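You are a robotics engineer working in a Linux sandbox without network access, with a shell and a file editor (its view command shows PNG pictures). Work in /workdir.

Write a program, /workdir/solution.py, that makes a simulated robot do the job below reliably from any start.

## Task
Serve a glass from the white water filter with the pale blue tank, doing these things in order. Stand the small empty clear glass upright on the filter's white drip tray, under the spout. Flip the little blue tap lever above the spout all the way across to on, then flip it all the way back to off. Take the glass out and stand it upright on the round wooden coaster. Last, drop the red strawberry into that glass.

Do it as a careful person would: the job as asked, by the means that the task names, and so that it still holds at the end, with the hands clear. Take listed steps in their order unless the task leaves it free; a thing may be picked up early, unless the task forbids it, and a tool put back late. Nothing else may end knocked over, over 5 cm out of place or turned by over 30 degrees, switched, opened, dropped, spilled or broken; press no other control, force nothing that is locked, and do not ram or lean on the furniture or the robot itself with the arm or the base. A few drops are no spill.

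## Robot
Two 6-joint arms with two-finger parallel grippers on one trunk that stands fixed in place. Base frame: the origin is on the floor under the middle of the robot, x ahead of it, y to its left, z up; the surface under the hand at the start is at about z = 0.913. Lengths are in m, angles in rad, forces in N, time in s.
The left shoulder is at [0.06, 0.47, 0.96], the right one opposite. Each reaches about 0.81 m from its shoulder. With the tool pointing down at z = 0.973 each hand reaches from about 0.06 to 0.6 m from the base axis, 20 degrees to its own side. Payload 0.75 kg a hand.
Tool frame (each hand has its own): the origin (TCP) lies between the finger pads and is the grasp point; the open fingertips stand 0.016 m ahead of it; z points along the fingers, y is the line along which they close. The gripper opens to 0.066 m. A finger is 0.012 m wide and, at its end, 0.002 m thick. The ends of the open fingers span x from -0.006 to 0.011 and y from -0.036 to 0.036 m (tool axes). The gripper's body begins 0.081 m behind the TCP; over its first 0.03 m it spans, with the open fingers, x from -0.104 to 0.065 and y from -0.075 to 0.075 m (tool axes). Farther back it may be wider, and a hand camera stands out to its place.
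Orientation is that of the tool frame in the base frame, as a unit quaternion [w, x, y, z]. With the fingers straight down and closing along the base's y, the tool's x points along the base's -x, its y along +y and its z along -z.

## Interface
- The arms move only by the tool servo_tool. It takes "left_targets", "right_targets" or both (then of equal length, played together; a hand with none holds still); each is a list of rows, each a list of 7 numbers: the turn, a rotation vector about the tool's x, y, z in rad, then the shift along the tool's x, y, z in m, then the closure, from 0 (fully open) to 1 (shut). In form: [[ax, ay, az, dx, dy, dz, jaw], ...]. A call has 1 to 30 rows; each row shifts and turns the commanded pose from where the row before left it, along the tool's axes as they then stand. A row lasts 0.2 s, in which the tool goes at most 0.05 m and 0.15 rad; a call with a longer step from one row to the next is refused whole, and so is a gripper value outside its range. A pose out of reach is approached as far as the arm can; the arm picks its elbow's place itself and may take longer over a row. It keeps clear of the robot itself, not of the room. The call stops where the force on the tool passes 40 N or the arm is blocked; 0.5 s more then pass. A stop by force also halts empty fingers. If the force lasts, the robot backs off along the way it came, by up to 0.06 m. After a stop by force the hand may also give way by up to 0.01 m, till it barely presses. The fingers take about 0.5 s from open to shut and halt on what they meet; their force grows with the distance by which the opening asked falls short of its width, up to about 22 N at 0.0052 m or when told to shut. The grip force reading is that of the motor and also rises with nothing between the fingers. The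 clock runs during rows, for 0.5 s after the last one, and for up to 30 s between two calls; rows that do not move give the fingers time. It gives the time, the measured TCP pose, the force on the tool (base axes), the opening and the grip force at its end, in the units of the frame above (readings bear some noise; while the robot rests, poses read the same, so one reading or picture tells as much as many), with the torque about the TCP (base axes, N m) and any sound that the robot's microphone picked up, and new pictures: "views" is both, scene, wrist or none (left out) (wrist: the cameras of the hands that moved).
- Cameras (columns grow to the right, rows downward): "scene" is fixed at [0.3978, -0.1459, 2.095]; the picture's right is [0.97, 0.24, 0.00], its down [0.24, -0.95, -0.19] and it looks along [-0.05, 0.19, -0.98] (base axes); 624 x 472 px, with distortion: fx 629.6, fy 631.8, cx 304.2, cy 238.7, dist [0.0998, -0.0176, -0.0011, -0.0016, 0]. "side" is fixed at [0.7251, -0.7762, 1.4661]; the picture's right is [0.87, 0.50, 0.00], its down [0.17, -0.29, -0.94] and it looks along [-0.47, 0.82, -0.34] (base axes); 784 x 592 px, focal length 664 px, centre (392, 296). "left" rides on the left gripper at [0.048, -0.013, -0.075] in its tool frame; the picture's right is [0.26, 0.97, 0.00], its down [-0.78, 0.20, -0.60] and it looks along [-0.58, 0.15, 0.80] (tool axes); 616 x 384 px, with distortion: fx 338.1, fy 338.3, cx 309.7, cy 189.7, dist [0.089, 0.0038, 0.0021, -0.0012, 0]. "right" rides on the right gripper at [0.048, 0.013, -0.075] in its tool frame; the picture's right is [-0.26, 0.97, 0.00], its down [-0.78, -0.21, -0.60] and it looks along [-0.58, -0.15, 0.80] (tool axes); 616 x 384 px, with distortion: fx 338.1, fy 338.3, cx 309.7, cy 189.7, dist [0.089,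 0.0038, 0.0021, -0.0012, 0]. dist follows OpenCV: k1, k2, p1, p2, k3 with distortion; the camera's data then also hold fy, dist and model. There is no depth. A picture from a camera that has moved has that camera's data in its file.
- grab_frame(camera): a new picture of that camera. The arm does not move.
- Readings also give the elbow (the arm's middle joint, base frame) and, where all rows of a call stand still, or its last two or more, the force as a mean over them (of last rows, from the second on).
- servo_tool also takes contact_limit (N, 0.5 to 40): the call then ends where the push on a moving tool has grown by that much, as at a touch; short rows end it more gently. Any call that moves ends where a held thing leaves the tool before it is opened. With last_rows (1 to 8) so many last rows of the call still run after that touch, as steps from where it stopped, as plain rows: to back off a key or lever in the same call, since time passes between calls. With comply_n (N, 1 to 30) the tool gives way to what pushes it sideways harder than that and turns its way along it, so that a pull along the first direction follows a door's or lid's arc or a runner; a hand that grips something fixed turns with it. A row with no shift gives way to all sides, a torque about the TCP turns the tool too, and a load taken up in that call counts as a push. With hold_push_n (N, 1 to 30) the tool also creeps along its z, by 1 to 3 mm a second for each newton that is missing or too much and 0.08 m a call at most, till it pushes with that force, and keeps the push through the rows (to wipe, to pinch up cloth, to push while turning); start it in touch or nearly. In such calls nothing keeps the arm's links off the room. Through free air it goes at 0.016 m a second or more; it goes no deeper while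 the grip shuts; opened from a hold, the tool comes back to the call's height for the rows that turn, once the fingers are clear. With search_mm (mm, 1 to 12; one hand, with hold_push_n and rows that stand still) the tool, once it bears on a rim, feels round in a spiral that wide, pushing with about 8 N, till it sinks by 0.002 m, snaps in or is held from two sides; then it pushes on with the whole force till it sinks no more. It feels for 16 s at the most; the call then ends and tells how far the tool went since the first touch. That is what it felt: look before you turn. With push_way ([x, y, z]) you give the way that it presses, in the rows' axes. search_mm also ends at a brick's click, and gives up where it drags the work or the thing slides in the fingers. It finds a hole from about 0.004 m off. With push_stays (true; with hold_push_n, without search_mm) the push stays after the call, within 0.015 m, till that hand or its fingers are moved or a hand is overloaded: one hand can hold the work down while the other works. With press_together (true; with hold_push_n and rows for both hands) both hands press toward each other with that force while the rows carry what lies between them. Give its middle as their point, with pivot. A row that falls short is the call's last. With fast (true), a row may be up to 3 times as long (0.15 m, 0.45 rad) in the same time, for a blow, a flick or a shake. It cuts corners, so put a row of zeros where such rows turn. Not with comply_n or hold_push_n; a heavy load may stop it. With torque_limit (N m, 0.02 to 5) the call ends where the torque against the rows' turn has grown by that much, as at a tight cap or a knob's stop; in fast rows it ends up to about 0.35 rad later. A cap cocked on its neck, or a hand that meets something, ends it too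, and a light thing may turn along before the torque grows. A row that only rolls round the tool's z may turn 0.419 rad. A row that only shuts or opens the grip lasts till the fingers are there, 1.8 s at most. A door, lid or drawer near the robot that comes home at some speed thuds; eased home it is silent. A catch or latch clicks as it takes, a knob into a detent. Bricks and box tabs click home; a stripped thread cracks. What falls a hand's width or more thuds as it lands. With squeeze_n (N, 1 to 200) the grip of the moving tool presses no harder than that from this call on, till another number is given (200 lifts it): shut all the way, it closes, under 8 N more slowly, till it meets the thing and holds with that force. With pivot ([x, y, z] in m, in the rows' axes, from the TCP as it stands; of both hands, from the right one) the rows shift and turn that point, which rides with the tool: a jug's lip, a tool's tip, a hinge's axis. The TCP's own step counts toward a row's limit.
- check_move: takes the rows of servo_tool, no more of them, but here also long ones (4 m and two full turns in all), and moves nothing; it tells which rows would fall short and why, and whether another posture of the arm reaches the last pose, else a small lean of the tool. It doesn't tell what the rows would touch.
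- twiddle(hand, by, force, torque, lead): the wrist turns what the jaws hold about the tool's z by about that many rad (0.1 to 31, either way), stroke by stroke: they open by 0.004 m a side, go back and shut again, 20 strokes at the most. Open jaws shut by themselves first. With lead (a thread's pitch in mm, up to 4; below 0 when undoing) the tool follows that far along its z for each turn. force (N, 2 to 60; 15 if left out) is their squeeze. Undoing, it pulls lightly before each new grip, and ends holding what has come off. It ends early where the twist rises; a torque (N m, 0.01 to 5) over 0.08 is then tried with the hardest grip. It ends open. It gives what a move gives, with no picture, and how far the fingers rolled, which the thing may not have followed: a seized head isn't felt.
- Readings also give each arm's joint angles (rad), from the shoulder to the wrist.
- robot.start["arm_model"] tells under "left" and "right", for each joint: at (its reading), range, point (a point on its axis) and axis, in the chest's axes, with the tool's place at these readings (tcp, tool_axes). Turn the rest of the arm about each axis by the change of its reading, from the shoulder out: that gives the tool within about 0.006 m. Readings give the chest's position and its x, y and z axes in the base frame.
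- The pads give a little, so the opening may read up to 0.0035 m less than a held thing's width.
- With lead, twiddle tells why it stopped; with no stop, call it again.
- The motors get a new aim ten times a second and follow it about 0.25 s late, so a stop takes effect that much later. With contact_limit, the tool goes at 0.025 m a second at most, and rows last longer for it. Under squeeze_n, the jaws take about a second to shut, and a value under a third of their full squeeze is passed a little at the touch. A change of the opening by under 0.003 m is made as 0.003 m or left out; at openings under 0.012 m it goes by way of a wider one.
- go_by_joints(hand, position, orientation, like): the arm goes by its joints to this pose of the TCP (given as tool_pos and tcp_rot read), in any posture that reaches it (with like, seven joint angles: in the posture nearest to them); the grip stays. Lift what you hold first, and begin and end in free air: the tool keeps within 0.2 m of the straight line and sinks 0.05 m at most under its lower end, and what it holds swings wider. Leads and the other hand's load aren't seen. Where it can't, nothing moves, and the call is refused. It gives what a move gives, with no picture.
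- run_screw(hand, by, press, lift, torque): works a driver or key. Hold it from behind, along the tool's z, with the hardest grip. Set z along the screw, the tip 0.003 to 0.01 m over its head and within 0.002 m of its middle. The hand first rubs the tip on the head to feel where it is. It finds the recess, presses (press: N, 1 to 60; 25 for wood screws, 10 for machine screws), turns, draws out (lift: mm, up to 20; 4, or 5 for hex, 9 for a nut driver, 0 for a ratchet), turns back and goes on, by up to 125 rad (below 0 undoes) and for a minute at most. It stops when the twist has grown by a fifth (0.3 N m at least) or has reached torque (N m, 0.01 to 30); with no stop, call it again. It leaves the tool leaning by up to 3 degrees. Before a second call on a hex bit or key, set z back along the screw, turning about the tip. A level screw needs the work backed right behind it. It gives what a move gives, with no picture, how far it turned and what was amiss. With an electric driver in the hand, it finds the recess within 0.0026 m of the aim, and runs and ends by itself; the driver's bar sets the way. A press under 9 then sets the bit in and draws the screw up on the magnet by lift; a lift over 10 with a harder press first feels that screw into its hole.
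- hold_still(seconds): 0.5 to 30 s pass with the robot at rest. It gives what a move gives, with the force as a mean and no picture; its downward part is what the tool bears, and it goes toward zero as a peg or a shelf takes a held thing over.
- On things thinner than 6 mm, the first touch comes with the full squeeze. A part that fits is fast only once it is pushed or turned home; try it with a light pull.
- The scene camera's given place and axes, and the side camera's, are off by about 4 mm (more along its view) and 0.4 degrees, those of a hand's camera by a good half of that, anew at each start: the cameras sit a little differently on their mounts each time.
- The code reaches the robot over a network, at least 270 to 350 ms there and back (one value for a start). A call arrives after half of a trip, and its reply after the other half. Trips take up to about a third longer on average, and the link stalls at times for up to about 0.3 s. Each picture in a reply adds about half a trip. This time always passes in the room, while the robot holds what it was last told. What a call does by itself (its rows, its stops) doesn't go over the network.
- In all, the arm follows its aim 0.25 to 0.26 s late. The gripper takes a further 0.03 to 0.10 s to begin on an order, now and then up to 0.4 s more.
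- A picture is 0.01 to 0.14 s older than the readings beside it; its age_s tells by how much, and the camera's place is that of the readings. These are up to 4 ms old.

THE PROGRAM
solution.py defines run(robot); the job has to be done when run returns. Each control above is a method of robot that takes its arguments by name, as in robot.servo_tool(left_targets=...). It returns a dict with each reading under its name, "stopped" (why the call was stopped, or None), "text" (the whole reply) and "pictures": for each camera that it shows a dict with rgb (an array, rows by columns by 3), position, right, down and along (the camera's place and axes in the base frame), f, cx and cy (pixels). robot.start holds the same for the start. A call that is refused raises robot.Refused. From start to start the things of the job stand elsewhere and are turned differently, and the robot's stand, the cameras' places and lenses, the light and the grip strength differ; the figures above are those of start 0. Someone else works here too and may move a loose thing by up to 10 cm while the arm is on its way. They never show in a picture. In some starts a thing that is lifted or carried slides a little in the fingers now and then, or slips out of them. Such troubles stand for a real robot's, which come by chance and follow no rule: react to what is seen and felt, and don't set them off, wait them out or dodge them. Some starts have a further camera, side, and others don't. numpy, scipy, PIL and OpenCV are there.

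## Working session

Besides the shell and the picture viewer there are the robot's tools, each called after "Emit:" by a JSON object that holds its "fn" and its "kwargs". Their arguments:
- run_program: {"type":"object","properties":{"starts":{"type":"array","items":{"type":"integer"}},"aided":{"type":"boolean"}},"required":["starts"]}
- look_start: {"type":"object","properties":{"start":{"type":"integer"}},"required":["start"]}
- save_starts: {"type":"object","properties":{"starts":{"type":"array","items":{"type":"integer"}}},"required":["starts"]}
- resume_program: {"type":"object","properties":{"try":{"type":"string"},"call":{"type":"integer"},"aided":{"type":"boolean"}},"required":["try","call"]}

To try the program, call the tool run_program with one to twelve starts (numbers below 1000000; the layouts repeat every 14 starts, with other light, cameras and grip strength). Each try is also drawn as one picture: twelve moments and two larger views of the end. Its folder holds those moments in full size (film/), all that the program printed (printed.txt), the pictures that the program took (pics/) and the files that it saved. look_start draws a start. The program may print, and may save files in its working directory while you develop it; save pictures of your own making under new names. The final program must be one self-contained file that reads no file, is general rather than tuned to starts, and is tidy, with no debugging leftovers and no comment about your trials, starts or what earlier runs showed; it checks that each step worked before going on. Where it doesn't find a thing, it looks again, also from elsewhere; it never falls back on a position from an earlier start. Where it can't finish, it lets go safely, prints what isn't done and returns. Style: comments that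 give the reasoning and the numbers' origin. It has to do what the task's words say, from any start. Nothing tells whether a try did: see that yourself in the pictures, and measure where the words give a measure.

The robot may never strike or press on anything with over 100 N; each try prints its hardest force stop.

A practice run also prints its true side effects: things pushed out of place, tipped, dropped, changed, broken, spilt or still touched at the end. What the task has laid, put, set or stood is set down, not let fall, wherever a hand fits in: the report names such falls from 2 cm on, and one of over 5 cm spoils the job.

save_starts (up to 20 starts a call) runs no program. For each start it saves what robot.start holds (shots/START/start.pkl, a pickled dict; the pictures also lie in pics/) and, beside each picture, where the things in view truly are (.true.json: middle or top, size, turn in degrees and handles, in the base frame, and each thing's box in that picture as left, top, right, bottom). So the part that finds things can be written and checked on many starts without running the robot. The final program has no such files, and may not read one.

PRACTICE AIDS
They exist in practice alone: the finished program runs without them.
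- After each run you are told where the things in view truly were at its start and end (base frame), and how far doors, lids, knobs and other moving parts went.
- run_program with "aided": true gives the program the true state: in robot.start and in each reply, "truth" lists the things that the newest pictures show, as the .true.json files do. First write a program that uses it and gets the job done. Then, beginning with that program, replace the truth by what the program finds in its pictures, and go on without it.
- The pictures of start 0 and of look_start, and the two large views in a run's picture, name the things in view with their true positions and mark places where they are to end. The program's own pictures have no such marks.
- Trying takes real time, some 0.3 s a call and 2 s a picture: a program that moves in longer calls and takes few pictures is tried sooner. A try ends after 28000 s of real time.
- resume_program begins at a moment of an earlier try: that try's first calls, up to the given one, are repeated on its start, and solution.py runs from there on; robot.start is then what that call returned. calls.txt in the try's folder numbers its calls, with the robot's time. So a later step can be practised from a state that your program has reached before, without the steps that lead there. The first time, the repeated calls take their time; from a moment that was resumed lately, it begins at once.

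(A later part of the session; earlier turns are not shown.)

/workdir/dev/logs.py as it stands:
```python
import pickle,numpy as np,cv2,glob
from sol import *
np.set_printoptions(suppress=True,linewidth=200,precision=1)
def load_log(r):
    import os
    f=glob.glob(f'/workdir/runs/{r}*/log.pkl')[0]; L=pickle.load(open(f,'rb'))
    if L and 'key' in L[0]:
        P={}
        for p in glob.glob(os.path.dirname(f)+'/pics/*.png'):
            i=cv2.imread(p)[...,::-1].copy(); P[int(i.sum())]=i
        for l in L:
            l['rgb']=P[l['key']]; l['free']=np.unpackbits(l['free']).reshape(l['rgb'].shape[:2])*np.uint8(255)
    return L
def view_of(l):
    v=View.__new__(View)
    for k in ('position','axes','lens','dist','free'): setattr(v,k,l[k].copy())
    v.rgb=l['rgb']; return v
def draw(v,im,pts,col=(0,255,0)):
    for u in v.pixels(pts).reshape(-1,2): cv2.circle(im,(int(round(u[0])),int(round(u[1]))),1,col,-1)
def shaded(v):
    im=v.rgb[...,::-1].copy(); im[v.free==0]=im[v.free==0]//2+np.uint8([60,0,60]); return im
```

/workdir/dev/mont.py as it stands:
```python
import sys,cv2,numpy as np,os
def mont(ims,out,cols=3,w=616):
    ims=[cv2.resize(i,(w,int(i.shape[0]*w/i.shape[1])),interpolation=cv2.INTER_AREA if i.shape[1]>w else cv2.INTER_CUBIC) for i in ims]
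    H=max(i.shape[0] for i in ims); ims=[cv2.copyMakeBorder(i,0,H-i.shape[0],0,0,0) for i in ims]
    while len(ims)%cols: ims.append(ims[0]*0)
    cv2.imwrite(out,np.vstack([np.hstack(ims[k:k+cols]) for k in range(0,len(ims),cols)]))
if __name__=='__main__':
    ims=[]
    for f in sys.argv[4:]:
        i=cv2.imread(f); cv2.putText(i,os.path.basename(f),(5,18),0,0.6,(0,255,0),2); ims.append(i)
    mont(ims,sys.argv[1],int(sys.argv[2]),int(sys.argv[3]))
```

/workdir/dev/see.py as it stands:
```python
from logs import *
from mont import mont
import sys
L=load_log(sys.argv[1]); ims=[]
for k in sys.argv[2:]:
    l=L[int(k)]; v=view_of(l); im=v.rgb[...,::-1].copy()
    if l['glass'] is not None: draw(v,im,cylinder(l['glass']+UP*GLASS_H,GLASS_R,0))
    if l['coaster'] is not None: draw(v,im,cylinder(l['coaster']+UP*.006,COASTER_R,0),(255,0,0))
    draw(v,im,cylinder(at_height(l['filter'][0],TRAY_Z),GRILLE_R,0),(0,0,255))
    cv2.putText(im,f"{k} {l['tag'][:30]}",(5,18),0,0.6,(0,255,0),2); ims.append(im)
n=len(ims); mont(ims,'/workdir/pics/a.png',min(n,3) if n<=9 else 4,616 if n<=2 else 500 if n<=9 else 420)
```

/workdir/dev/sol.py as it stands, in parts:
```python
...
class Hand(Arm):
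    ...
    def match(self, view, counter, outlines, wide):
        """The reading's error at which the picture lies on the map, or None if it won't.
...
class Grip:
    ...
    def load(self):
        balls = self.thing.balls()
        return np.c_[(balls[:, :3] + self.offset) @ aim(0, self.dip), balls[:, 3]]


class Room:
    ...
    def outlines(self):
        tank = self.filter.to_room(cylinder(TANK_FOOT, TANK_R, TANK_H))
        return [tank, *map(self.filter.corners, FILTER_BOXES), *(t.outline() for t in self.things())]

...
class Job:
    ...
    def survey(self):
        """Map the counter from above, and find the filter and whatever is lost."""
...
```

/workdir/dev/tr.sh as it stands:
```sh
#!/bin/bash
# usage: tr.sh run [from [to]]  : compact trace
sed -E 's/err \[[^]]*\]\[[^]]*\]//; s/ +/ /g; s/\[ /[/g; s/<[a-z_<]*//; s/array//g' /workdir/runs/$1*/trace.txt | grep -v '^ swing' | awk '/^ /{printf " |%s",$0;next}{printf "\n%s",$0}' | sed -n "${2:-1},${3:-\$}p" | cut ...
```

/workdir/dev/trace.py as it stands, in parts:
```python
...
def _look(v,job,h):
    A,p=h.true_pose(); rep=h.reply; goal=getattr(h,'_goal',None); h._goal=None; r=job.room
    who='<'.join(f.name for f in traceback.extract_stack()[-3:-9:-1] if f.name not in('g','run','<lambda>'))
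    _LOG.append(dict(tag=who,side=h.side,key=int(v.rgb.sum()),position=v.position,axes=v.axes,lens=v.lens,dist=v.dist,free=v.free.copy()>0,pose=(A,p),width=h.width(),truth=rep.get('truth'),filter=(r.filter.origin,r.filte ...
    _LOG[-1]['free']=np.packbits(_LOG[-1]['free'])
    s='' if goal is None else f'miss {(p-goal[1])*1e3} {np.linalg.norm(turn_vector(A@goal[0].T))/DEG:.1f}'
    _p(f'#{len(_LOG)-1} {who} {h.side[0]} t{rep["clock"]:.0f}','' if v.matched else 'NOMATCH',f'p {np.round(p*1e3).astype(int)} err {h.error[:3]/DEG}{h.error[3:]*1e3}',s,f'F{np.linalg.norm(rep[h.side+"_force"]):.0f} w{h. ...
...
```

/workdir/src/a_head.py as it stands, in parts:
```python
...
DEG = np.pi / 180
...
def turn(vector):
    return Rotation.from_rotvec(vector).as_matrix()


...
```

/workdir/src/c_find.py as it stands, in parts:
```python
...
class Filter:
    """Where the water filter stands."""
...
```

Emit:
{"fn": "run_program", "kwargs": {"starts": [4,7,8,9,10,11,12,13], "aided": true}}

```text
start 4: the program ran to its end; ended at 174 s after 97 calls; force stops 0; side effects: none; picture: runs/015_start4/film.png
truly, at the start (base frame, m): juice glass middle [0.546, -0.117, 0.956], turned -53.0 degrees; water filter stand top [0.5, 0.1, 0.929], turned -90.0 degrees; water filter tap middle [0.524, 0.1, 1.094], turned to -0.0 degrees (shut 0.0, open 38.0); coaster middle [0.306, -0.222, 0.916], turned 159.0 degrees; strawberry middle [0.313, -0.126, 0.93], turned -143.0 degrees; lemon half middle [0.4, -0.65, 0.931], turned -90.0 degrees; batter jug middle [0.59, 0.394, 0.973], turned -120.0 degrees; orange half middle [0.4, -0.75, 0.931], turned -90.0 degrees; water pitcher middle [0.614, -0.337, 0.998], turned -110.0 degrees; grounds cup middle [0.62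, -0.5, 0.938], turned -90.0 degrees; teaspoon middle [0.608, -0.62, 0.918], turned -82.0 degrees
truly, at the end (base frame, m): juice glass middle [0.303, -0.222, 0.962], turned -54.0 degrees; water filter stand top [0.5, 0.1, 0.929], turned -90.0 degrees; water filter tap middle [0.524, 0.1, 1.094], turned to -0.0 degrees (shut 0.0, open 38.0); coaster middle [0.306, -0.222, 0.916], turned 158.0 degrees; strawberry middle [0.304, -0.214, 0.945], turned -151.0 degrees; lemon half middle [0.4, -0.65, 0.931], turned -90.0 degrees; batter jug middle [0.59, 0.394, 0.973], turned -120.0 degrees; orange half middle [0.4, -0.75, 0.931], turned -90.0 degrees; water pitcher middle [0.614, -0.337, 0.998], turned -110.0 degrees; grounds cup middle [0.62, -0.5, 0.938], turned -90.0 degrees; teaspoon middle [0.608, -0.62, 0.918], turned -82.0 degrees
truly, parts that move: water filter tap turns from 0 (shut) to 38 (open) degrees: -0 at the start, -0 to 38 on the way, -0 at the end; soda maker head slides from 0 (shut) to 83 (open) mm: 0 at the start, 0 to 0 on the way, 0 at the end; soda maker button slides from 0 (shut) to 4 (open) mm: -0 at the start, -0 to -0 on the way, -0 at the end; waffle iron switch turns from 0 (shut) to 38 (open) degrees: 0 at the start, 0 to 0 on the way, 0 at the end; waffle iron lid turns from 0 (shut) to 100 (open) degrees: -0 at the start, -0 to -0 on the way, -0 at the end; citrus press lever turns from -75 (shut) to 0 (open) degrees: -75 at the start, -75 to -75 on the way, -75 at the end
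Done.

start 7: the program ran to its end; ended at 63 s after 38 calls; force stops 0; side effects: none; picture: runs/015_start7/film.png
truly, at the start (base frame, m): juice glass middle [0.583, 0.149, 0.956], turned 49.0 degrees; water filter stand top [0.5, 0.3, 0.929], turned -90.0 degrees; water filter tap middle [0.524, 0.3, 1.094], turned to -0.0 degrees (shut 0.0, open 38.0); coaster middle [0.385, -0.112, 0.916], turned 146.0 degrees; strawberry middle [0.357, 0.132, 0.93], turned 130.0 degrees; lemon half middle [0.4, -0.45, 0.931], turned -90.0 degrees; orange half middle [0.4, -0.55, 0.931], turned -90.0 degrees; orange half middle [0.4, -0.65, 0.931], turned -90.0 degrees; filter tank middle [0.633, 0.3, 1.158], turned -90.0 degrees; batter jug middle [0.59, 0.594, 0.973], turned -120.0 degrees; mug middle [0.579, -0.643, 0.961], turned -130.0 degrees; water filter middle [0.57, 0.3, 0.998], turned -90.0 degrees; teaspoon middle [0.608, -0.42, 0.918], turned -82.0 degrees; coffee bean jar middle [0.67, -0.51, 0.973], turned -90.0 degrees; grounds cup middle [0.62, -0.3, 0.938], turned -90.0 degrees; waffle iron switch middle [0.684, 0.489, 0.935], turned to 0.0 degrees (shut 0.0, open 38.0)
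truly, at the end (base frame, m): juice glass middle [0.501, 0.304, 0.972], turned 47.0 degrees; water filter stand top [0.5, 0.3, 0.929], turned -90.0 degrees; water filter tap middle [0.524, 0.3, 1.094], turned to -0.0 degrees (shut 0.0, open 38.0); coaster middle [0.385, -0.112, 0.916], turned 146.0 degrees; strawberry middle [0.357, 0.132, 0.93], turned 130.0 degrees; lemon half middle [0.4, -0.45, 0.931], turned -90.0 degrees; orange half middle [0.4, -0.55, 0.931], turned -90.0 degrees; orange half middle [0.4, -0.65, 0.931], turned -90.0 degrees; filter tank middle [0.633, 0.3, 1.158], turned -90.0 degrees; batter jug middle [0.59, 0.594, 0.973], turned -120.0 degrees; mug middle [0.579, -0.643, 0.961], turned -130.0 degrees; water filter middle [0.57, 0.3, 0.998], turned -90.0 degrees; teaspoon middle [0.608, -0.42, 0.918], turned -82.0 degrees; coffee bean jar middle [0.67, -0.51, 0.973], turned -90.0 degrees; grounds cup middle [0.62, -0.3, 0.938], turned -90.0 degrees; waffle iron switch middle [0.684, 0.489, 0.935], turned to 0.0 degrees (shut 0.0, open 38.0)
truly, parts that move: water filter tap turns from 0 (shut) to 38 (open) degrees: -0 at the start, -0 to -0 on the way, -0 at the end; waffle iron switch turns from 0 (shut) to 38 (open) degrees: 0 at the start, 0 to 0 on the way, 0 at the end; citrus press lever turns from -75 (shut) to 0 (open) degrees: -75 at the start, -75 to -75 on the way, -75 at the end; soda maker head slides from 0 (shut) to 83 (open) mm: 0 at the start, 0 to 0 on the way, 0 at the end; waffle iron lid turns from 0 (shut) to 100 (open) degrees: -0 at the start, -0 to -0 on the way, -0 at the end
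Trying to flip the lever on and off: the wrist picture does not match the counter.
Trying to flip the lever on and off: the wrist picture does not match the counter.
Trying to flip the lever on and off: the wrist picture does not match the counter.
Trying to flip the lever on and off: the wrist picture does not match the counter.
Trying to flip the lever on and off: the wrist picture does not match the counter.
Trying to flip the lever on and off: the wrist picture does not match the counter.
Not done: flip the lever on and off; stand the glass on the coaster; drop the strawberry into the glass.

start 8: the program ran to its end; ended at 202 s after 108 calls; force stops 0; side effects: none; picture: runs/015_start8/film.png
truly, at the start (base frame, m): juice glass middle [0.449, -0.009, 0.956], turned 134.0 degrees; water filter stand top [0.5, 0.15, 0.929], turned -90.0 degrees; water filter tap middle [0.524, 0.15, 1.094], turned to -0.0 degrees (shut 0.0, open 38.0); coaster middle [0.327, -0.17, 0.916], turned 110.0 degrees; strawberry middle [0.323, -0.05, 0.93], turned 75.0 degrees; lemon half middle [0.4, -0.6, 0.931], turned -90.0 degrees; orange half middle [0.4, -0.7, 0.931], turned -90.0 degrees; batter jug middle [0.59, 0.444, 0.973], turned -120.0 degrees; grounds cup middle [0.62, -0.45, 0.938], turned -90.0 degrees; teaspoon middle [0.608, -0.57, 0.918], turned -82.0 degrees; water pitcher middle [0.614, -0.287, 0.998], turned -110.0 degrees; orange half middle [0.4, -0.8, 0.931], turned -90.0 degrees
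truly, at the end (base frame, m): juice glass middle [0.327, -0.17, 0.962], turned 109.0 degrees; water filter stand top [0.5, 0.15, 0.929], turned -90.0 degrees; water filter tap middle [0.524, 0.15, 1.094], turned to -0.0 degrees (shut 0.0, open 38.0); coaster middle [0.327, -0.17, 0.916], turned 110.0 degrees; strawberry middle [0.325, -0.17, 0.945], turned 74.0 degrees; lemon half middle [0.4, -0.6, 0.931], turned -90.0 degrees; orange half middle [0.4, -0.7, 0.931], turned -90.0 degrees; batter jug middle [0.59, 0.444, 0.973], turned -120.0 degrees; grounds cup middle [0.62, -0.45, 0.938], turned -90.0 degrees; teaspoon middle [0.608, -0.57, 0.918], turned -82.0 degrees; water pitcher middle [0.614, -0.287, 0.998], turned -110.0 degrees; orange half middle [0.4, -0.8, 0.931], turned -90.0 degrees
truly, parts that move: water filter tap turns from 0 (shut) to 38 (open) degrees: -0 at the start, -0 to 38 on the way, -0 at the end; waffle iron switch turns from 0 (shut) to 38 (open) degrees: 0 at the start, 0 to 0 on the way, 0 at the end; waffle iron lid turns from 0 (shut) to 100 (open) degrees: -0 at the start, -0 to -0 on the way, -0 at the end
Trying to stand the glass on the tray: the glass has moved.
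Done.

start 9: the program ran to its end; ended at 212 s after 114 calls; force stops 0; side effects: none; picture: runs/015_start9/film.png
truly, at the start (base frame, m): juice glass middle [0.577, -0.1, 0.956], turned -78.0 degrees; water filter stand top [0.5, 0.15, 0.929], turned -90.0 degrees; water filter tap middle [0.524, 0.15, 1.094], turned to -0.0 degrees (shut 0.0, open 38.0); coaster middle [0.352, -0.098, 0.916], turned -176.0 degrees; strawberry middle [0.321, 0.045, 0.93], turned -172.0 degrees; lemon half middle [0.4, -0.6, 0.931], turned -90.0 degrees; orange half middle [0.4, -0.7, 0.931], turned -90.0 degrees; batter jug middle [0.59, 0.444, 0.973], turned -120.0 degrees; grounds cup middle [0.62, -0.45, 0.938], turned -90.0 degrees; teaspoon middle [0.608, -0.57, 0.918], turned -82.0 degrees; water pitcher middle [0.614, -0.287, 0.998], turned -110.0 degrees; orange half middle [0.4, -0.8, 0.931], turned -90.0 degrees
truly, at the end (base frame, m): juice glass middle [0.351, -0.098, 0.962], turned -48.0 degrees; water filter stand top [0.5, 0.15, 0.929], turned -90.0 degrees; water filter tap middle [0.524, 0.15, 1.094], turned to -0.0 degrees (shut 0.0, open 38.0); coaster middle [0.352, -0.098, 0.916], turned -176.0 degrees; strawberry middle [0.35, -0.105, 0.945], turned -172.0 degrees; lemon half middle [0.4, -0.6, 0.931], turned -90.0 degrees; orange half middle [0.4, -0.7, 0.931], turned -90.0 degrees; batter jug middle [0.59, 0.444, 0.973], turned -120.0 degrees; grounds cup middle [0.62, -0.45, 0.938], turned -90.0 degrees; teaspoon middle [0.608, -0.57, 0.918], turned -82.0 degrees; water pitcher middle [0.614, -0.287, 0.998], turned -110.0 degrees; orange half middle [0.4, -0.8, 0.931], turned -90.0 degrees
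truly, parts that move: water filter tap turns from 0 (shut) to 38 (open) degrees: -0 at the start, -0 to 38 on the way, -0 at the end; soda maker head slides from 0 (shut) to 83 (open) mm: 0 at the start, 0 to 0 on the way, 0 at the end; waffle iron switch turns from 0 (shut) to 38 (open) degrees: 0 at the start, 0 to 0 on the way, 0 at the end; waffle iron lid turns from 0 (shut) to 100 (open) degrees: -0 at the start, -0 to -0 on the way, -0 at the end
Trying to stand the glass on the tray: the glass has moved.
Done.

start 10: the program ran to its end; ended at 131 s after 80 calls; force stops 0; side effects: none; picture: runs/015_start10/film.png
truly, at the start (base frame, m): juice glass middle [0.458, -0.045, 0.956], turned -61.0 degrees; water filter stand top [0.5, 0.1, 0.929], turned -90.0 degrees; water filter tap middle [0.524, 0.1, 1.094], turned to -0.0 degrees (shut 0.0, open 38.0); coaster middle [0.311, -0.151, 0.916], turned -133.0 degrees; strawberry middle [0.332, -0.041, 0.93], turned 137.0 degrees; lemon half middle [0.4, -0.65, 0.931], turned -90.0 degrees; batter jug middle [0.59, 0.394, 0.973], turned -120.0 degrees; orange half middle [0.4, -0.75, 0.931], turned -90.0 degrees; water pitcher middle [0.614, -0.337, 0.998], turned -110.0 degrees; grounds cup middle [0.62, -0.5, 0.938], turned -90.0 degrees; teaspoon middle [0.608, -0.62, 0.918], turned -82.0 degrees
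truly, at the end (base frame, m): juice glass middle [0.492, 0.081, 0.972], turned -70.0 degrees; water filter stand top [0.495, 0.081, 0.929], turned -86.0 degrees; water filter tap middle [0.519, 0.083, 1.094], turned to -0.0 degrees (shut 0.0, open 38.0); coaster middle [0.311, -0.151, 0.916], turned -133.0 degrees; strawberry middle [0.332, -0.041, 0.93], turned 137.0 degrees; lemon half middle [0.4, -0.65, 0.931], turned -90.0 degrees; batter jug middle [0.59, 0.394, 0.973], turned -120.0 degrees; orange half middle [0.4, -0.75, 0.931], turned -90.0 degrees; water pitcher middle [0.614, -0.337, 0.998], turned -110.0 degrees; grounds cup middle [0.62, -0.5, 0.938], turned -90.0 degrees; teaspoon middle [0.608, -0.62, 0.918], turned -82.0 degrees
truly, parts that move: water filter tap turns from 0 (shut) to 38 (open) degrees: -0 at the start, -0 to 38 on the way, -0 at the end; waffle iron switch turns from 0 (shut) to 38 (open) degrees: 0 at the start, 0 to 0 on the way, 0 at the end; waffle iron lid turns from 0 (shut) to 100 (open) degrees: -0 at the start, -0 to -0 on the way, -0 at the end; soda maker head slides from 0 (shut) to 83 (open) mm: 0 at the start, 0 to 0 on the way, 0 at the end
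Trying to stand the glass on the tray: the glass is not where it was.
Trying to flip the lever on and off: the lever is not to be seen.
Trying to flip the lever on and off: the lever is not to be seen.
Trying to flip the lever on and off: the lever is not seen to be off.
Trying to flip the lever on and off: the lever is not to be seen.
Trying to flip the lever on and off: the lever is not to be seen.
Trying to flip the lever on and off: the lever is not to be seen.
Not done: flip the lever on and off; stand the glass on the coaster; drop the strawberry into the glass.

start 11: the program ran to its end; ended at 236 s after 125 calls; force stops 0; side effects: none; picture: runs/015_start11/film.png
truly, at the start (base frame, m): juice glass middle [0.454, -0.113, 0.956], turned -3.0 degrees; water filter stand top [0.55, 0.1, 0.929], turned -90.0 degrees; water filter tap middle [0.574, 0.1, 1.094], turned to -0.0 degrees (shut 0.0, open 38.0); coaster middle [0.47, -0.23, 0.916], turned 164.0 degrees; strawberry middle [0.353, -0.134, 0.93], turned -42.0 degrees; lemon half middle [0.45, -0.65, 0.931], turned -90.0 degrees; orange half middle [0.45, -0.75, 0.931], turned -90.0 degrees; batter jug middle [0.64, 0.394, 0.973], turned -120.0 degrees; water pitcher middle [0.664, -0.337, 0.998], turned -110.0 degrees; grounds cup middle [0.67, -0.5, 0.938], turned -90.0 degrees
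truly, at the end (base frame, m): juice glass middle [0.47, -0.231, 0.962], turned 6.0 degrees; water filter stand top [0.55, 0.1, 0.929], turned -90.0 degrees; water filter tap middle [0.574, 0.1, 1.094], turned to -0.0 degrees (shut 0.0, open 38.0); coaster middle [0.47, -0.23, 0.916], turned 164.0 degrees; strawberry middle [0.469, -0.231, 0.945], turned -42.0 degrees; lemon half middle [0.45, -0.65, 0.931], turned -90.0 degrees; orange half middle [0.45, -0.75, 0.931], turned -90.0 degrees; batter jug middle [0.64, 0.394, 0.973], turned -120.0 degrees; water pitcher middle [0.664, -0.337, 0.998], turned -110.0 degrees; grounds cup middle [0.67, -0.5, 0.938], turned -90.0 degrees
truly, parts that move: water filter tap turns from 0 (shut) to 38 (open) degrees: -0 at the start, -0 to 38 on the way, -0 at the end; waffle iron switch turns from 0 (shut) to 38 (open) degrees: 0 at the start, 0 to 0 on the way, 0 at the end; waffle iron lid turns from 0 (shut) to 100 (open) degrees: -0 at the start, -0 to -0 on the way, -0 at the end; citrus press lever turns from -75 (shut) to 0 (open) degrees: -75 at the start, -75 to -75 on the way, -75 at the end
Trying to flip the lever on and off: the lever is not seen to be off.
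Done.

start 12: the program ran to its end; ended at 281 s after 151 calls; force stops 0; side effects: none; picture: runs/015_start12/film.png
truly, at the start (base frame, m): juice glass middle [0.595, -0.131, 0.956], turned -27.0 degrees; water filter stand top [0.55, 0.15, 0.929], turned -90.0 degrees; water filter tap middle [0.574, 0.15, 1.094], turned to -0.0 degrees (shut 0.0, open 38.0); coaster middle [0.374, -0.244, 0.916], turned -145.0 degrees; strawberry middle [0.414, -0.122, 0.93], turned -68.0 degrees; lemon half middle [0.45, -0.6, 0.931], turned -90.0 degrees; orange half middle [0.45, -0.7, 0.931], turned -90.0 degrees; batter jug middle [0.64, 0.444, 0.973], turned -120.0 degrees; grounds cup middle [0.67, -0.45, 0.938], turned -90.0 degrees; orange half middle [0.45, -0.8, 0.931], turned -90.0 degrees; teaspoon middle [0.658, -0.57, 0.918], turned -82.0 degrees; water pitcher middle [0.664, -0.287, 0.998], turned -110.0 degrees
truly, at the end (base frame, m): juice glass middle [0.374, -0.245, 0.962], turned -46.0 degrees; water filter stand top [0.55, 0.15, 0.929], turned -90.0 degrees; water filter tap middle [0.574, 0.15, 1.094], turned to -0.0 degrees (shut 0.0, open 38.0); coaster middle [0.374, -0.244, 0.916], turned -145.0 degrees; strawberry middle [0.377, -0.241, 0.944], turned -59.0 degrees; lemon half middle [0.45, -0.6, 0.931], turned -90.0 degrees; orange half middle [0.45, -0.7, 0.931], turned -90.0 degrees; batter jug middle [0.64, 0.444, 0.973], turned -120.0 degrees; grounds cup middle [0.67, -0.45, 0.938], turned -90.0 degrees; orange half middle [0.45, -0.8, 0.931], turned -90.0 degrees; teaspoon middle [0.658, -0.57, 0.918], turned -82.0 degrees; water pitcher middle [0.664, -0.287, 0.998], turned -110.0 degrees
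truly, parts that move: water filter tap turns from 0 (shut) to 38 (open) degrees: -0 at the start, -0 to 38 on the way, -0 at the end; soda maker head slides from 0 (shut) to 83 (open) mm: 0 at the start, 0 to 0 on the way, 0 at the end; waffle iron switch turns from 0 (shut) to 38 (open) degrees: 0 at the start, 0 to 0 on the way, 0 at the end; waffle iron lid turns from 0 (shut) to 100 (open) degrees: -0 at the start, -0 to -0 on the way, -0 at the end; citrus press lever turns from -75 (shut) to 0 (open) degrees: -75 at the start, -75 to -75 on the way, -75 at the end
Trying to stand the glass on the tray: the glass has moved.
Done.

start 13: the program ran to its end; ended at 175 s after 96 calls; force stops 0; side effects: none; picture: runs/015_start13/film.png
truly, at the start (base frame, m): juice glass middle [0.337, -0.141, 0.956], turned -144.0 degrees; water filter stand top [0.5, 0.05, 0.929], turned -90.0 degrees; water filter tap middle [0.524, 0.05, 1.094], turned to -0.0 degrees (shut 0.0, open 38.0); coaster middle [0.311, -0.294, 0.916], turned -164.0 degrees; strawberry middle [0.326, -0.065, 0.93], turned -169.0 degrees; lemon half middle [0.4, -0.7, 0.931], turned -90.0 degrees; batter jug middle [0.59, 0.344, 0.973], turned -120.0 degrees; water pitcher middle [0.614, -0.387, 0.998], turned -110.0 degrees; grounds cup middle [0.62, -0.55, 0.938], turned -90.0 degrees; orange half middle [0.4, -0.8, 0.931], turned -90.0 degrees; teaspoon middle [0.608, -0.67, 0.918], turned -82.0 degrees
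truly, at the end (base frame, m): juice glass middle [0.311, -0.291, 0.962], turned -154.0 degrees; water filter stand top [0.5, 0.05, 0.929], turned -90.0 degrees; water filter tap middle [0.524, 0.05, 1.094], turned to -0.0 degrees (shut 0.0, open 38.0); coaster middle [0.311, -0.294, 0.916], turned -164.0 degrees; lemon half middle [0.4, -0.7, 0.931], turned -90.0 degrees; batter jug middle [0.59, 0.344, 0.973], turned -120.0 degrees; water pitcher middle [0.614, -0.387, 0.998], turned -110.0 degrees; grounds cup middle [0.62, -0.55, 0.938], turned -90.0 degrees; orange half middle [0.4, -0.8, 0.931], turned -90.0 degrees; teaspoon middle [0.608, -0.67, 0.918], turned -82.0 degrees
truly, parts that move: water filter tap turns from 0 (shut) to 38 (open) degrees: -0 at the start, -0 to 38 on the way, -0 at the end; waffle iron switch turns from 0 (shut) to 38 (open) degrees: 0 at the start, 0 to 0 on the way, 0 at the end; waffle iron lid turns from 0 (shut) to 100 (open) degrees: -0 at the start, -0 to -0 on the way, -0 at the end; citrus press lever turns from -75 (shut) to 0 (open) degrees: -75 at the start, -75 to -75 on the way, -75 at the end; soda maker head slides from 0 (shut) to 83 (open) mm: 0 at the start, 0 to 0 on the way, 0 at the end; soda maker button slides from 0 (shut) to 4 (open) mm: -0 at the start, -0 to -0 on the way, -0 at the end
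Done.
```

```bash
cd /workdir
W=170 dev/tr.sh 015_start10 | sed -n '2,200p' | tail -36; W=170 dev/tr.sh 015_start7 | tail -14 | head -4;  W=170 dev/tr.sh 015_start11 | grep -B3 -A2 TROUBLE
```

```text
#12 pick r t56 p [543 -21 977] F16 w52.6/33  | hold 0.76 [1.1 0.6 -63.8] foot [542.4 -19.8 913.6]
CARRY [497.4 101.3 929. ] 60
#13 go_with_load r t57 p [545 -24 995] miss [1.9 -2.6 -12. ] 0.7 F11 w52.6/32  | hold 0.8 [0.9 0. -63.4] foot [544.2 -22.4 932. ] | tray True [495.4 103.3 0. ]
#14 go_with_load r t60 p [512 6 1001] miss [1.8 0.1 -5.4] 1.5 F25 w52.6/32  | hold 0.76 [3.5 0.5 -64. ] foot [511.2 8.4 937.5] | tray True [494.4 99.3 0. ]
#15 go_with_load r t62 p [476 29 1006] miss [-1.2 -1.1 -1.1] 0.3 F22 w52.6/33  | hold 0.89 [2. 0.8 -64. ] foot [476.1 31.3 942.3] | tray True [498.4 101.3 0. ]
#16 go_with_load r t64 p [484 67 1005] miss [0.5 -1.8 -2.7] 0.4 F21 w52.6/34  | hold 0.85 [1.7 0.7 -63.6] foot [484. 68.4 941.2] | tray True [495.4 99.3 0. ]
#17 go_with_load r t66 p [498 99 1003] miss [1.2 -0.9 -3.9] 0.6 F27 w52.6/32  | hold 0.64 [2.1 0.7 -63.8] foot [498.3 100.3 939.4] | tray True [495.4 99.3 0. ]
#18 go_with_load> r t67 p [493 98 996] miss [-1.7 1.1 -1.6] 0.5 F32 w52.6/32  | hold 0.84 [1.6 1.1 -63.8] foot [493. 99.9 932.4]
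#19 go_with_load> r t69 p [494 99 995] miss [-1.3 1.4 6.3] 0.8 F9 w52.6/33  | hold 0.8 [-0. 1.1 -63.4] foot [494. 99.7 931.7]
#20 set_down><_run_code r t74 p [455 32 1077] miss [-1.4 -0.1 3.6] 0.5 F22 w65.5/0  | glass [0.1 2.3] [0.44, 0.39, 0.96, 0.42] q 1.84
#21 come_near> l t84 p [497 197 1203] F16 w66.0/0 -0.0 | lever off [0.85, 0.63, 0.5] [495.4 101.7 0. ] | glass [-0.1 -1.3] [0.47, 0.51, 0.94, 0.41] q 1.58
#22 close_in> l t88 p [504 149 1150] miss [1.4 0.6 -1. ] 1.2 F15 w19.7/0 -0.0 | lever off [0.89, 0.61, 0.51] [495.4 101.7 0. ] | glass [0. -1.2] [0.43, 0.25, 0.73, 0.45] 
#23 close_in> l t90 p [513 126 1127] miss [1.6 0.9 0. ] 0.4 F10 w19.7/0 -0.0 | lever off [0.88, 0.58, 0.53] [495.4 101.3 0. ]
#24 close_in> l t92 p [517 111 1112] miss [0.2 -0. -0.2] 0.2 F17 w19.7/0 -0.0 | lever off [0.91, 0.59, 0.55] [495.4 101.3 0. ]
#25 close_in> l t94 p [520 100 1101] miss [0. -1.1 -0.6] 0.3 F17 w19.7/0 -0.0 | lever off [0.85, 0.63, 0.51] [495.4 101.7 0. ]
#26 push_lever> l t95 p [506 101 1101] miss [5.1 2.6 -3.9] 1.4 F24 w20.4/2 click 38.0 | lever on [0.48, 0.71, 0.88] [495.8 101.7 0. ]
#27 push_lever> l t99 p [533 107 1102] miss [-0.8 1.9 -0. ] 2.2 F24 w20.4/3 click -0.0 | lever None [0.48, 0.24, 0.14] [495.8 101.7 0. ]
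#28 flip_lever><_run_code l t101 p [502 135 1119] miss [-2.3 16.2 -0.4] 1.1 F19 w19.7/0 -0.0 | lever None [0.11, 0.1, 0.01] [495.8 101.7 0. ]
#29 close_in> l t103 p [500 101 1111] miss [-10.7 -1.1 8.8] 0.5 F33 w17.8/0 -0.0 | lever None [0.0, 0.0, 0.0] [495.8 101.7 0. ]
TROUBLE the lever is not to be seen
#30 come_near> l t108 p [486 160 1189] miss [12.7 -13.5 0.4] 0.3 F17 w19.7/0 -0.0 | lever None [0.34, 0.46, 0.33] [495.8 101.7 0. ]
TROUBLE the lever is not to be seen
#31 come_near> l t110 p [495 185 1178] F16 w19.7/0 -0.0 | lever off [0.83, 0.62, 0.48] [490.6 84.5 0. ]
#32 close_in> l t113 p [504 134 1147] miss [6. 2.7 -4.6] 1.3 F13 w19.7/0 -0.0 | lever off [0.88, 0.59, 0.49] [490.2 84.1 0. ]
#33 close_in> l t115 p [510 109 1126] miss [3.2 1.8 -0.9] 0.7 F4 w19.7/0 -0.0 | lever off [0.89, 0.58, 0.51] [490.6 84.1 0. ]
#34 close_in> l t116 p [514 95 1113] miss [1.8 1.2 0.6] 0.3 F16 w19.7/0 -0.0 | lever off [0.9, 0.58, 0.52] [490.6 84.1 0. ]
#35 close_in> l t118 p [518 84 1103] miss [2. 0.1 0.6] 0.2 F18 w19.7/0 -0.0 | lever off [0.86, 0.64, 0.49] [491. 84.1 0. ]
#36 push_lever> l t120 p [523 82 1104] miss [-6.2 -5.5 1.6] 1.1 F23 w20.2/2 -0.0 | lever off [0.81, 0.55, 0.38] [490.6 84.5 0. ]
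#37 work_lever><_run_code<_run_module_as_main l t124 p [488 154 1182] miss [-0.2 -1.9 0.7] 0.4 F8 w19.7/0 -0.0 | lever None [0.53, 0.54, 0.36] [490.6 84.5 0. ]
TROUBLE the lever is not seen to be off
#38 come_near> l t124 p [488 155 1183] F8 w19.7/0 -0.0 | lever None [0.53, 0.54, 0.35] [490.6 84.5 0. ]
TROUBLE the lever is not to be seen
#39 come_near> l t124 p [488 155 1183] F8 w19.7/0 -0.0 | lever None [0.52, 0.54, 0.35] [490.6 84.5 0. ]
TROUBLE the lever is not to be seen
#40 come_near> l t124 p [488 155 1183] F8 w19.7/0 -0.0 | lever None [0.52, 0.55, 0.36] [490.6 84.5 0. ]
TROUBLE the lever is not to be seen
#15 go_with_load> l t41 NOMATCH p [499 297 989] miss [0.6 0.3 2.1] 0.3 F7 w52.6/32  | hold 0.71 [1.1 -1.2 -61.7] foot [500.8 296.2 927.5]
#16 set_down><_run_code l t45 p [423 284 1063] miss [0.5 -0.2 -3.4] 1.4 F10 w65.9/0  | glass [0.4 3.5] [0.36, 0.39, 0.97, 0.42] q 1.83
#17 come_near> l t55 NOMATCH p [494 383 1188] F20 w65.9/0 -0.0
TROUBLE the wrist picture does not match the counter
#23 push_lever> l t70 p [563 107 1102] miss [4.3 2.7 -2.8] 0.8 F30 w20.4/2 click 38.0 | lever on [0.46, 0.73, 0.85] [553.2 107.8 0. ]
#24 push_lever> l t74 p [585 108 1107] miss [-6.4 -3.2 4.6] 1.0 F33 w20.4/1 click -0.0 | lever off [0.86, 0.6, 0.4] [553.2 107.8 0. ]
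#25 work_lever><_run_code<_run_module_as_main l t79 p [551 177 1179] miss [-0. -1.3 -1.9] 0.2 F9 w19.6/0 -0.0 | lever None [0.57, 0.65, 0.41] [553.2 107.8 0. ]
TROUBLE the lever is not seen to be off
#26 come_near> l t81 p [551 200 1161] F25 w19.6/0 -0.0 | lever off [0.76, 0.57, 0.44] [552.8 108.6 0. ]
#27 close_in> l t84 p [560 158 1152] miss [1.3 -0.7 4.9] 0.8 F22 w19.6/0 -0.0 | lever off [0.91, 0.66, 0.5] [552.8 107.8 0. ]
```

```bash
cd /workdir/dev; sed -i "s/'<lambda>'))/'<lambda>','<module>','_run_code','_run_module_as_main'))/" trace.py; python3 see.py 015_start10 25 26 27 28 29 37; cp ../pics/a.png ../pics/b.png; python3 - <<'EOF'
from logs import *
from mont import mont
L=load_log('015_start7'); M=load_log('015_start11')
mont([shaded(view_of(l)) for l in (L[15],L[17],M[25])],'/workdir/pics/a.png',3,500)
EOF
```

```text
(no output)
```

View /workdir/pics/b.png

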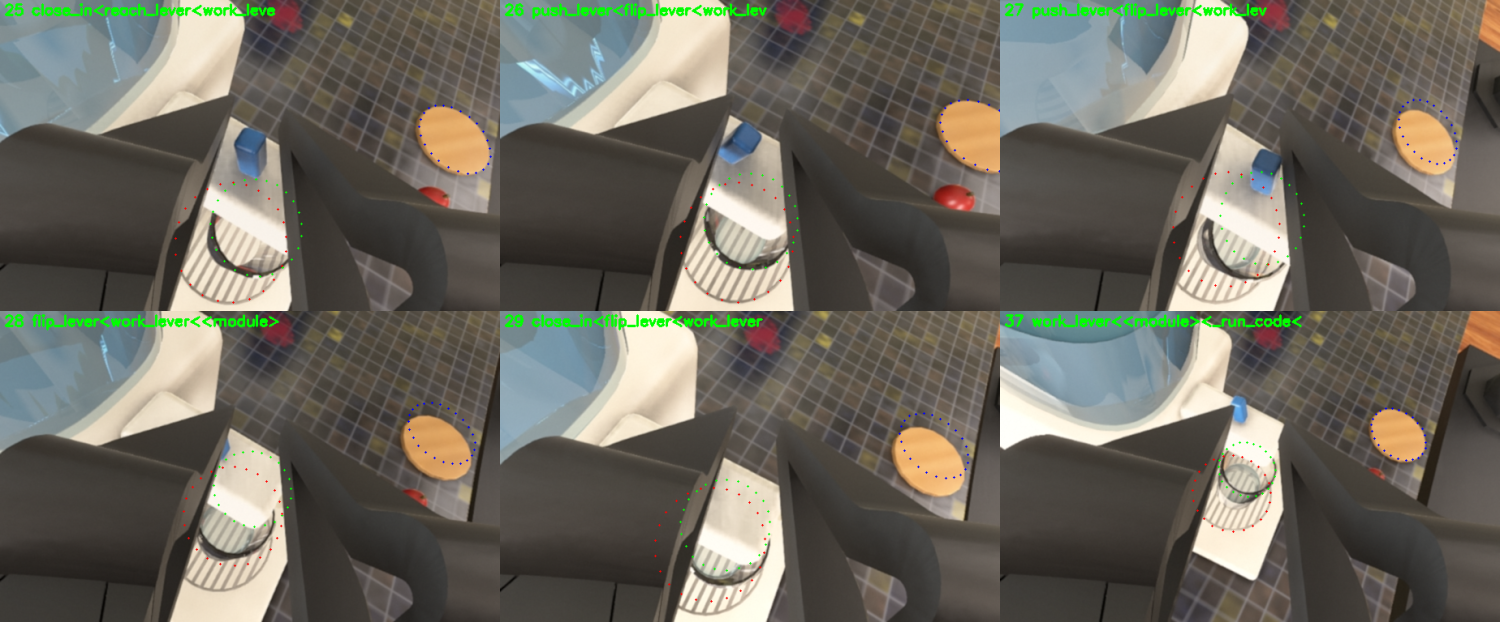

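View /workdir/pics/a.png

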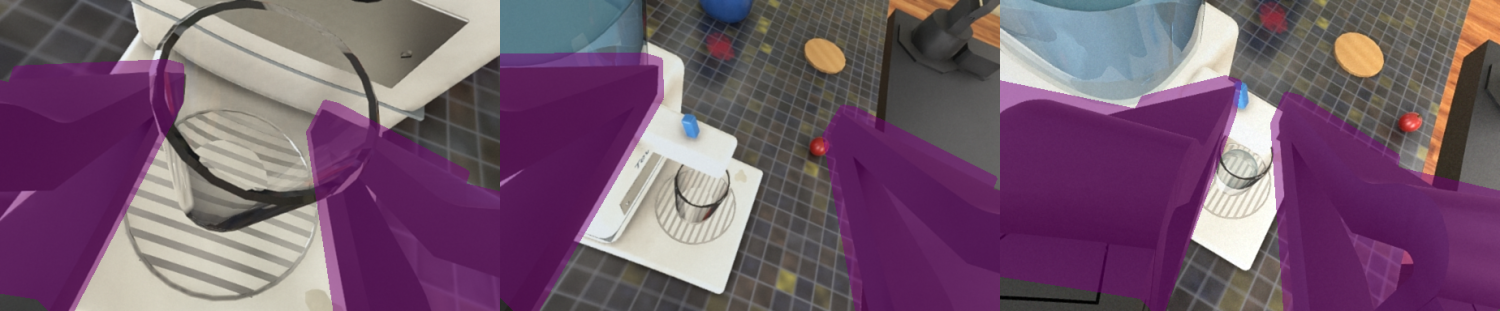

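```bash
cd /workdir; grep -E '^#(2[1-9]|3[0-3]) ' runs/015_start10/trace.txt | sed -E 's/ +/ /g; s/<[a-z_<>]*//' | cut -c1-110; grep -E '^#(1[3-8]) ' runs/015_start7/trace.txt | sed -E 's/ +/ /g; s/<[a-z_<>]*//' | cut -c1-110; ls runs/015_start10/pics | head -12; cat runs/015_start10/pics/001_scene.json; grep -c NOMATCH runs/01[125]*/trace.txt | tr '\n' ' '
```

```text
#21 come_near l t84 p [ 497 197 1203] err [ 1.9 2.9 -3.7][-1.6 7.3 10.4] F16 w66.0/0 -0.0
#22 close_in l t88 p [ 504 149 1150] err [ 2. 2.7 -3.7][-1.2 6.8 10.1] miss [ 1.4 0.6 -1. ] 1.2 F15 w19.7/0 -0
#23 close_in l t90 p [ 513 126 1127] err [ 2.2 2.3 -3.8][-0.2 7.8 9.9] miss [1.6 0.9 0. ] 0.4 F10 w19.7/0 -0.0
#24 close_in l t92 p [ 517 111 1112] err [ 2.3 2.4 -3.9][0.1 8. 9.3] miss [ 0.2 -0. -0.2] 0.2 F17 w19.7/0 -0.0
#25 close_in l t94 p [ 520 100 1101] err [ 2.4 2.4 -3.9][0.1 8.2 9. ] miss [ 0. -1.1 -0.6] 0.3 F17 w19.7/0 -0.
#26 push_lever l t95 p [ 506 101 1101] err [ 2.6 1.8 -4.2][0.7 8.7 7.9] miss [ 5.1 2.6 -3.9] 1.4 F24 w20.4/2 c
#27 push_lever l t99 p [ 533 107 1102] err [ 1. 1.4 -4.2][ 4.4 15.5 6.8] miss [-0.8 1.9 -0. ] 2.2 F24 w20.4/3 
#28 flip_lever l t101 p [ 502 135 1119] err [ 2. 2.2 -4.1][ 2.6 30.4 7.2] miss [-2.3 16.2 -0.4] 1.1 F19 w19.7/
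#29 close_in l t103 p [ 500 101 1111] err [ 2. 2.5 -4. ][ 0.3 32.7 8.2] miss [-10.7 -1.1 8.8] 0.5 F33 w17.8/0 
#30 come_near l t108 p [ 486 160 1189] err [ 1.7 2.9 -3.6][-1.5 5.6 10.6] miss [ 12.7 -13.5 0.4] 0.3 F17 w19.7
#31 come_near l t110 p [ 495 185 1178] err [ 1.9 3. -3.5][-1.8 6.3 10.5] F16 w19.7/0 -0.0
#32 close_in l t113 p [ 504 134 1147] err [ 1.9 2.7 -3.8][-1.6 6.7 10.2] miss [ 6. 2.7 -4.6] 1.3 F13 w19.7/0 -
#33 close_in l t115 p [ 510 109 1126] err [ 2.1 2.4 -3.9][-0.3 7.5 9.7] miss [ 3.2 1.8 -0.9] 0.7 F4 w19.7/0 -0
#13 go_with_load l t37 p [ 498 296 1008] err [ 4.8 -2.1 -5.8][12.6 20.9 -5.3] miss [-1. 0.4 2.4] 0.0 F17 w52.6
#14 go_with_load l t39 NOMATCH p [499 297 997] err [ 4.8 -2.1 -5.8][12.6 20.9 -5.3] miss [1.1 0.2 0.1] 0.2 F6 
#15 go_with_load l t41 NOMATCH p [499 297 989] err [ 4.8 -2.1 -5.8][12.6 20.9 -5.3] miss [0.6 0.3 2.1] 0.3 F7 
#16 set_down l t45 p [ 423 284 1063] err [ 4.4 -3.3 -5.1][ 13. 20.2 -11.2] miss [ 0.5 -0.2 -3.4] 1.4 F10 w65.9
#17 come_near l t55 NOMATCH p [ 494 383 1188] err [ 4.4 -3.3 -5.1][ 13. 20.2 -11.2] F20 w65.9/0 -0.0
#18 come_near l t55 NOMATCH p [ 494 383 1188] err [ 4.4 -3.3 -5.1][ 13. 20.2 -11.2] F20 w65.9/0 -0.0
000_left.json
000_left.png
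000_right.json
000_right.png
000_scene.json
000_scene.png
000_side.json
000_side.png
001_scene.json
001_scene.png
002_scene.json
002_scene.png
{"position": [0.4824, -0.2822, 2.0484], "right": [0.9105, 0.4136, 0.0], "down": [0.3904, -0.8595, -0.3299], "along": [-0.1364, 0.3003, -0.944], "f": 629.6, "cx": 304.2, "cy": 238.7, "fy": 631.8, "dist": [0.0998, -0.0176, -0.0011, -0.0016, 0], "model": "radial", "age_s": 0.043}runs/011_start0/trace.txt:0 runs/011_start2/trace.txt:0 runs/012_start1/trace.txt:0 runs/012_start2/trace.txt:0 runs/012_start3/trace.txt:0 runs/012_start4/trace.txt:0 runs/012_start5/trace.txt:0 runs/012_start6/trace.txt:1 runs/015_start10/trace.txt:0 runs/015_start11/trace.txt:1 runs/015_start12/trace.txt:0 runs/015_start13/trace.txt:0 runs/015_start4/trace.txt:0 runs/015_start7/trace.txt:8 runs/015_start8/trace.txt:0 runs/015_start9/trace.txt:0 
```

```bash
cd /workdir/dev; cat > reg.py <<'EOF'
from logs import *
import json,re,os,time,copy
def pic(f):
    p=json.load(open(f+'.json')); p['rgb']=cv2.imread(f+'.png')[...,::-1].copy(); return p
class R:
    def __init__(s,run):
        s.d=f'/workdir/runs/{run}/'; s.start=pickle.load(open('/workdir/shots/%d/start.pkl'%(int(run.split('start')[1])%14),'rb'))
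    def grab_frame(s,camera): return {'pictures':{camera:pic(s.d+'pics/001_scene')}}
def cases(run):
    """yields k,l,job,hand,view(with finger mask),prior error,logged error,near"""
    r=R(run); j=Job(r); j.survey(); L=load_log(run); E={}; sw=set('lr'); near={}
    for line in open(r.d+'trace.txt'):
        if line.startswith('  swing'): sw.add(line.split()[1])
        m=re.match(r'#(\d+) .*? ([lr]) t\d+ .*err \[(.*?)\]\[(.*?)\]',line)
        if m: E[int(m[1])]=np.r_[np.array(m[3].split(),float)*DEG,np.array(m[4].split(),float)/1e3]; near[int(m[1])]=m[2] not in sw; sw.discard(m[2])
    prev={'left':np.zeros(6),'right':np.zeros(6)}
    for k,l in enumerate(L):
        h=j.hands[l['side']=='right']; A,p=l['pose']; e=E[k]
        h.read_pose=lambda A=A,p=p,e=e:(A@turn(e[:3]).T,p-e[3:]); h.mount=(A.T@l['axes'],A.T@(l['position']-p)); h.error=prev[l['side']]
        j.room.filter=Filter(*l['filter'][0][:2],l['filter'][1]); j.room.glass.foot=l['glass']; j.room.coaster.foot=l['coaster']; j.room.berry.foot=l['berry']
        yield k,l,j,h,view_of(l),e,near[k]
        prev[l['side']]=e
EOF
cat > t_reg.py <<'EOF'
from reg import *
import sys
for run in sys.argv[1:]:
    n=f=0; T=0; out=[]
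    for k,l,j,h,v,e,near in cases(run):
        t=time.time(); w=h.match(v,j.room.counter,j.room.outlines(),wide=True); T+=time.time()-t; n+=1
        if w is None: out.append(f'{k}:none(z{l["position"][2]*100-91.3:.0f})')
        elif np.linalg.norm(w[3:]-e[3:])>.003: out.append(f'{k}:{(w-e)[3:]*1e3}')
    print(run,n,f'{T/n:.2f}s',*out)
EOF
(python3 t_reg.py 015_start10 015_start7 015_start4 015_start8 > /tmp/o1 &  python3 t_reg.py 015_start11 015_start13 012_start3 > /tmp/o2; wait); cat /tmp/o1 /tmp/o2
```

```text
015_start10 41 0.45s 9:none(z15) 10:none(z14) 11:none(z14) 12:none(z14) 13:[ 1.7  0.2 -3.9] 17:none(z17) 21:none(z37) 27:[-4.3 -8.2  3.6] 28:[ -2.  -22.8   1.6] 29:[ -0.2 -24.7   0.8]
015_start7 23 0.39s 8:[3.1 2.3 3.2] 13:none(z17) 14:none(z16) 15:none(z15) 17:none(z35) 18:none(z35) 19:none(z35) 20:none(z35) 21:none(z35) 22:none(z35)
015_start4 63 0.41s 8:none(z16) 10:none(z17) 37:none(z17) 38:none(z17) 39:none(z17)
015_start8 64 0.47s 52:none(z11)
015_start11 83 0.43s 56:none(z15) 57:none(z14) 58:none(z14) 59:none(z17) 60:none(z17) 72:none(z11)
015_start13 65 0.45s
012_start3 62 0.38s 11:none(z18) 41:[-1.4  8.1 16.2] 42:none(z15) 43:none(z14)
```

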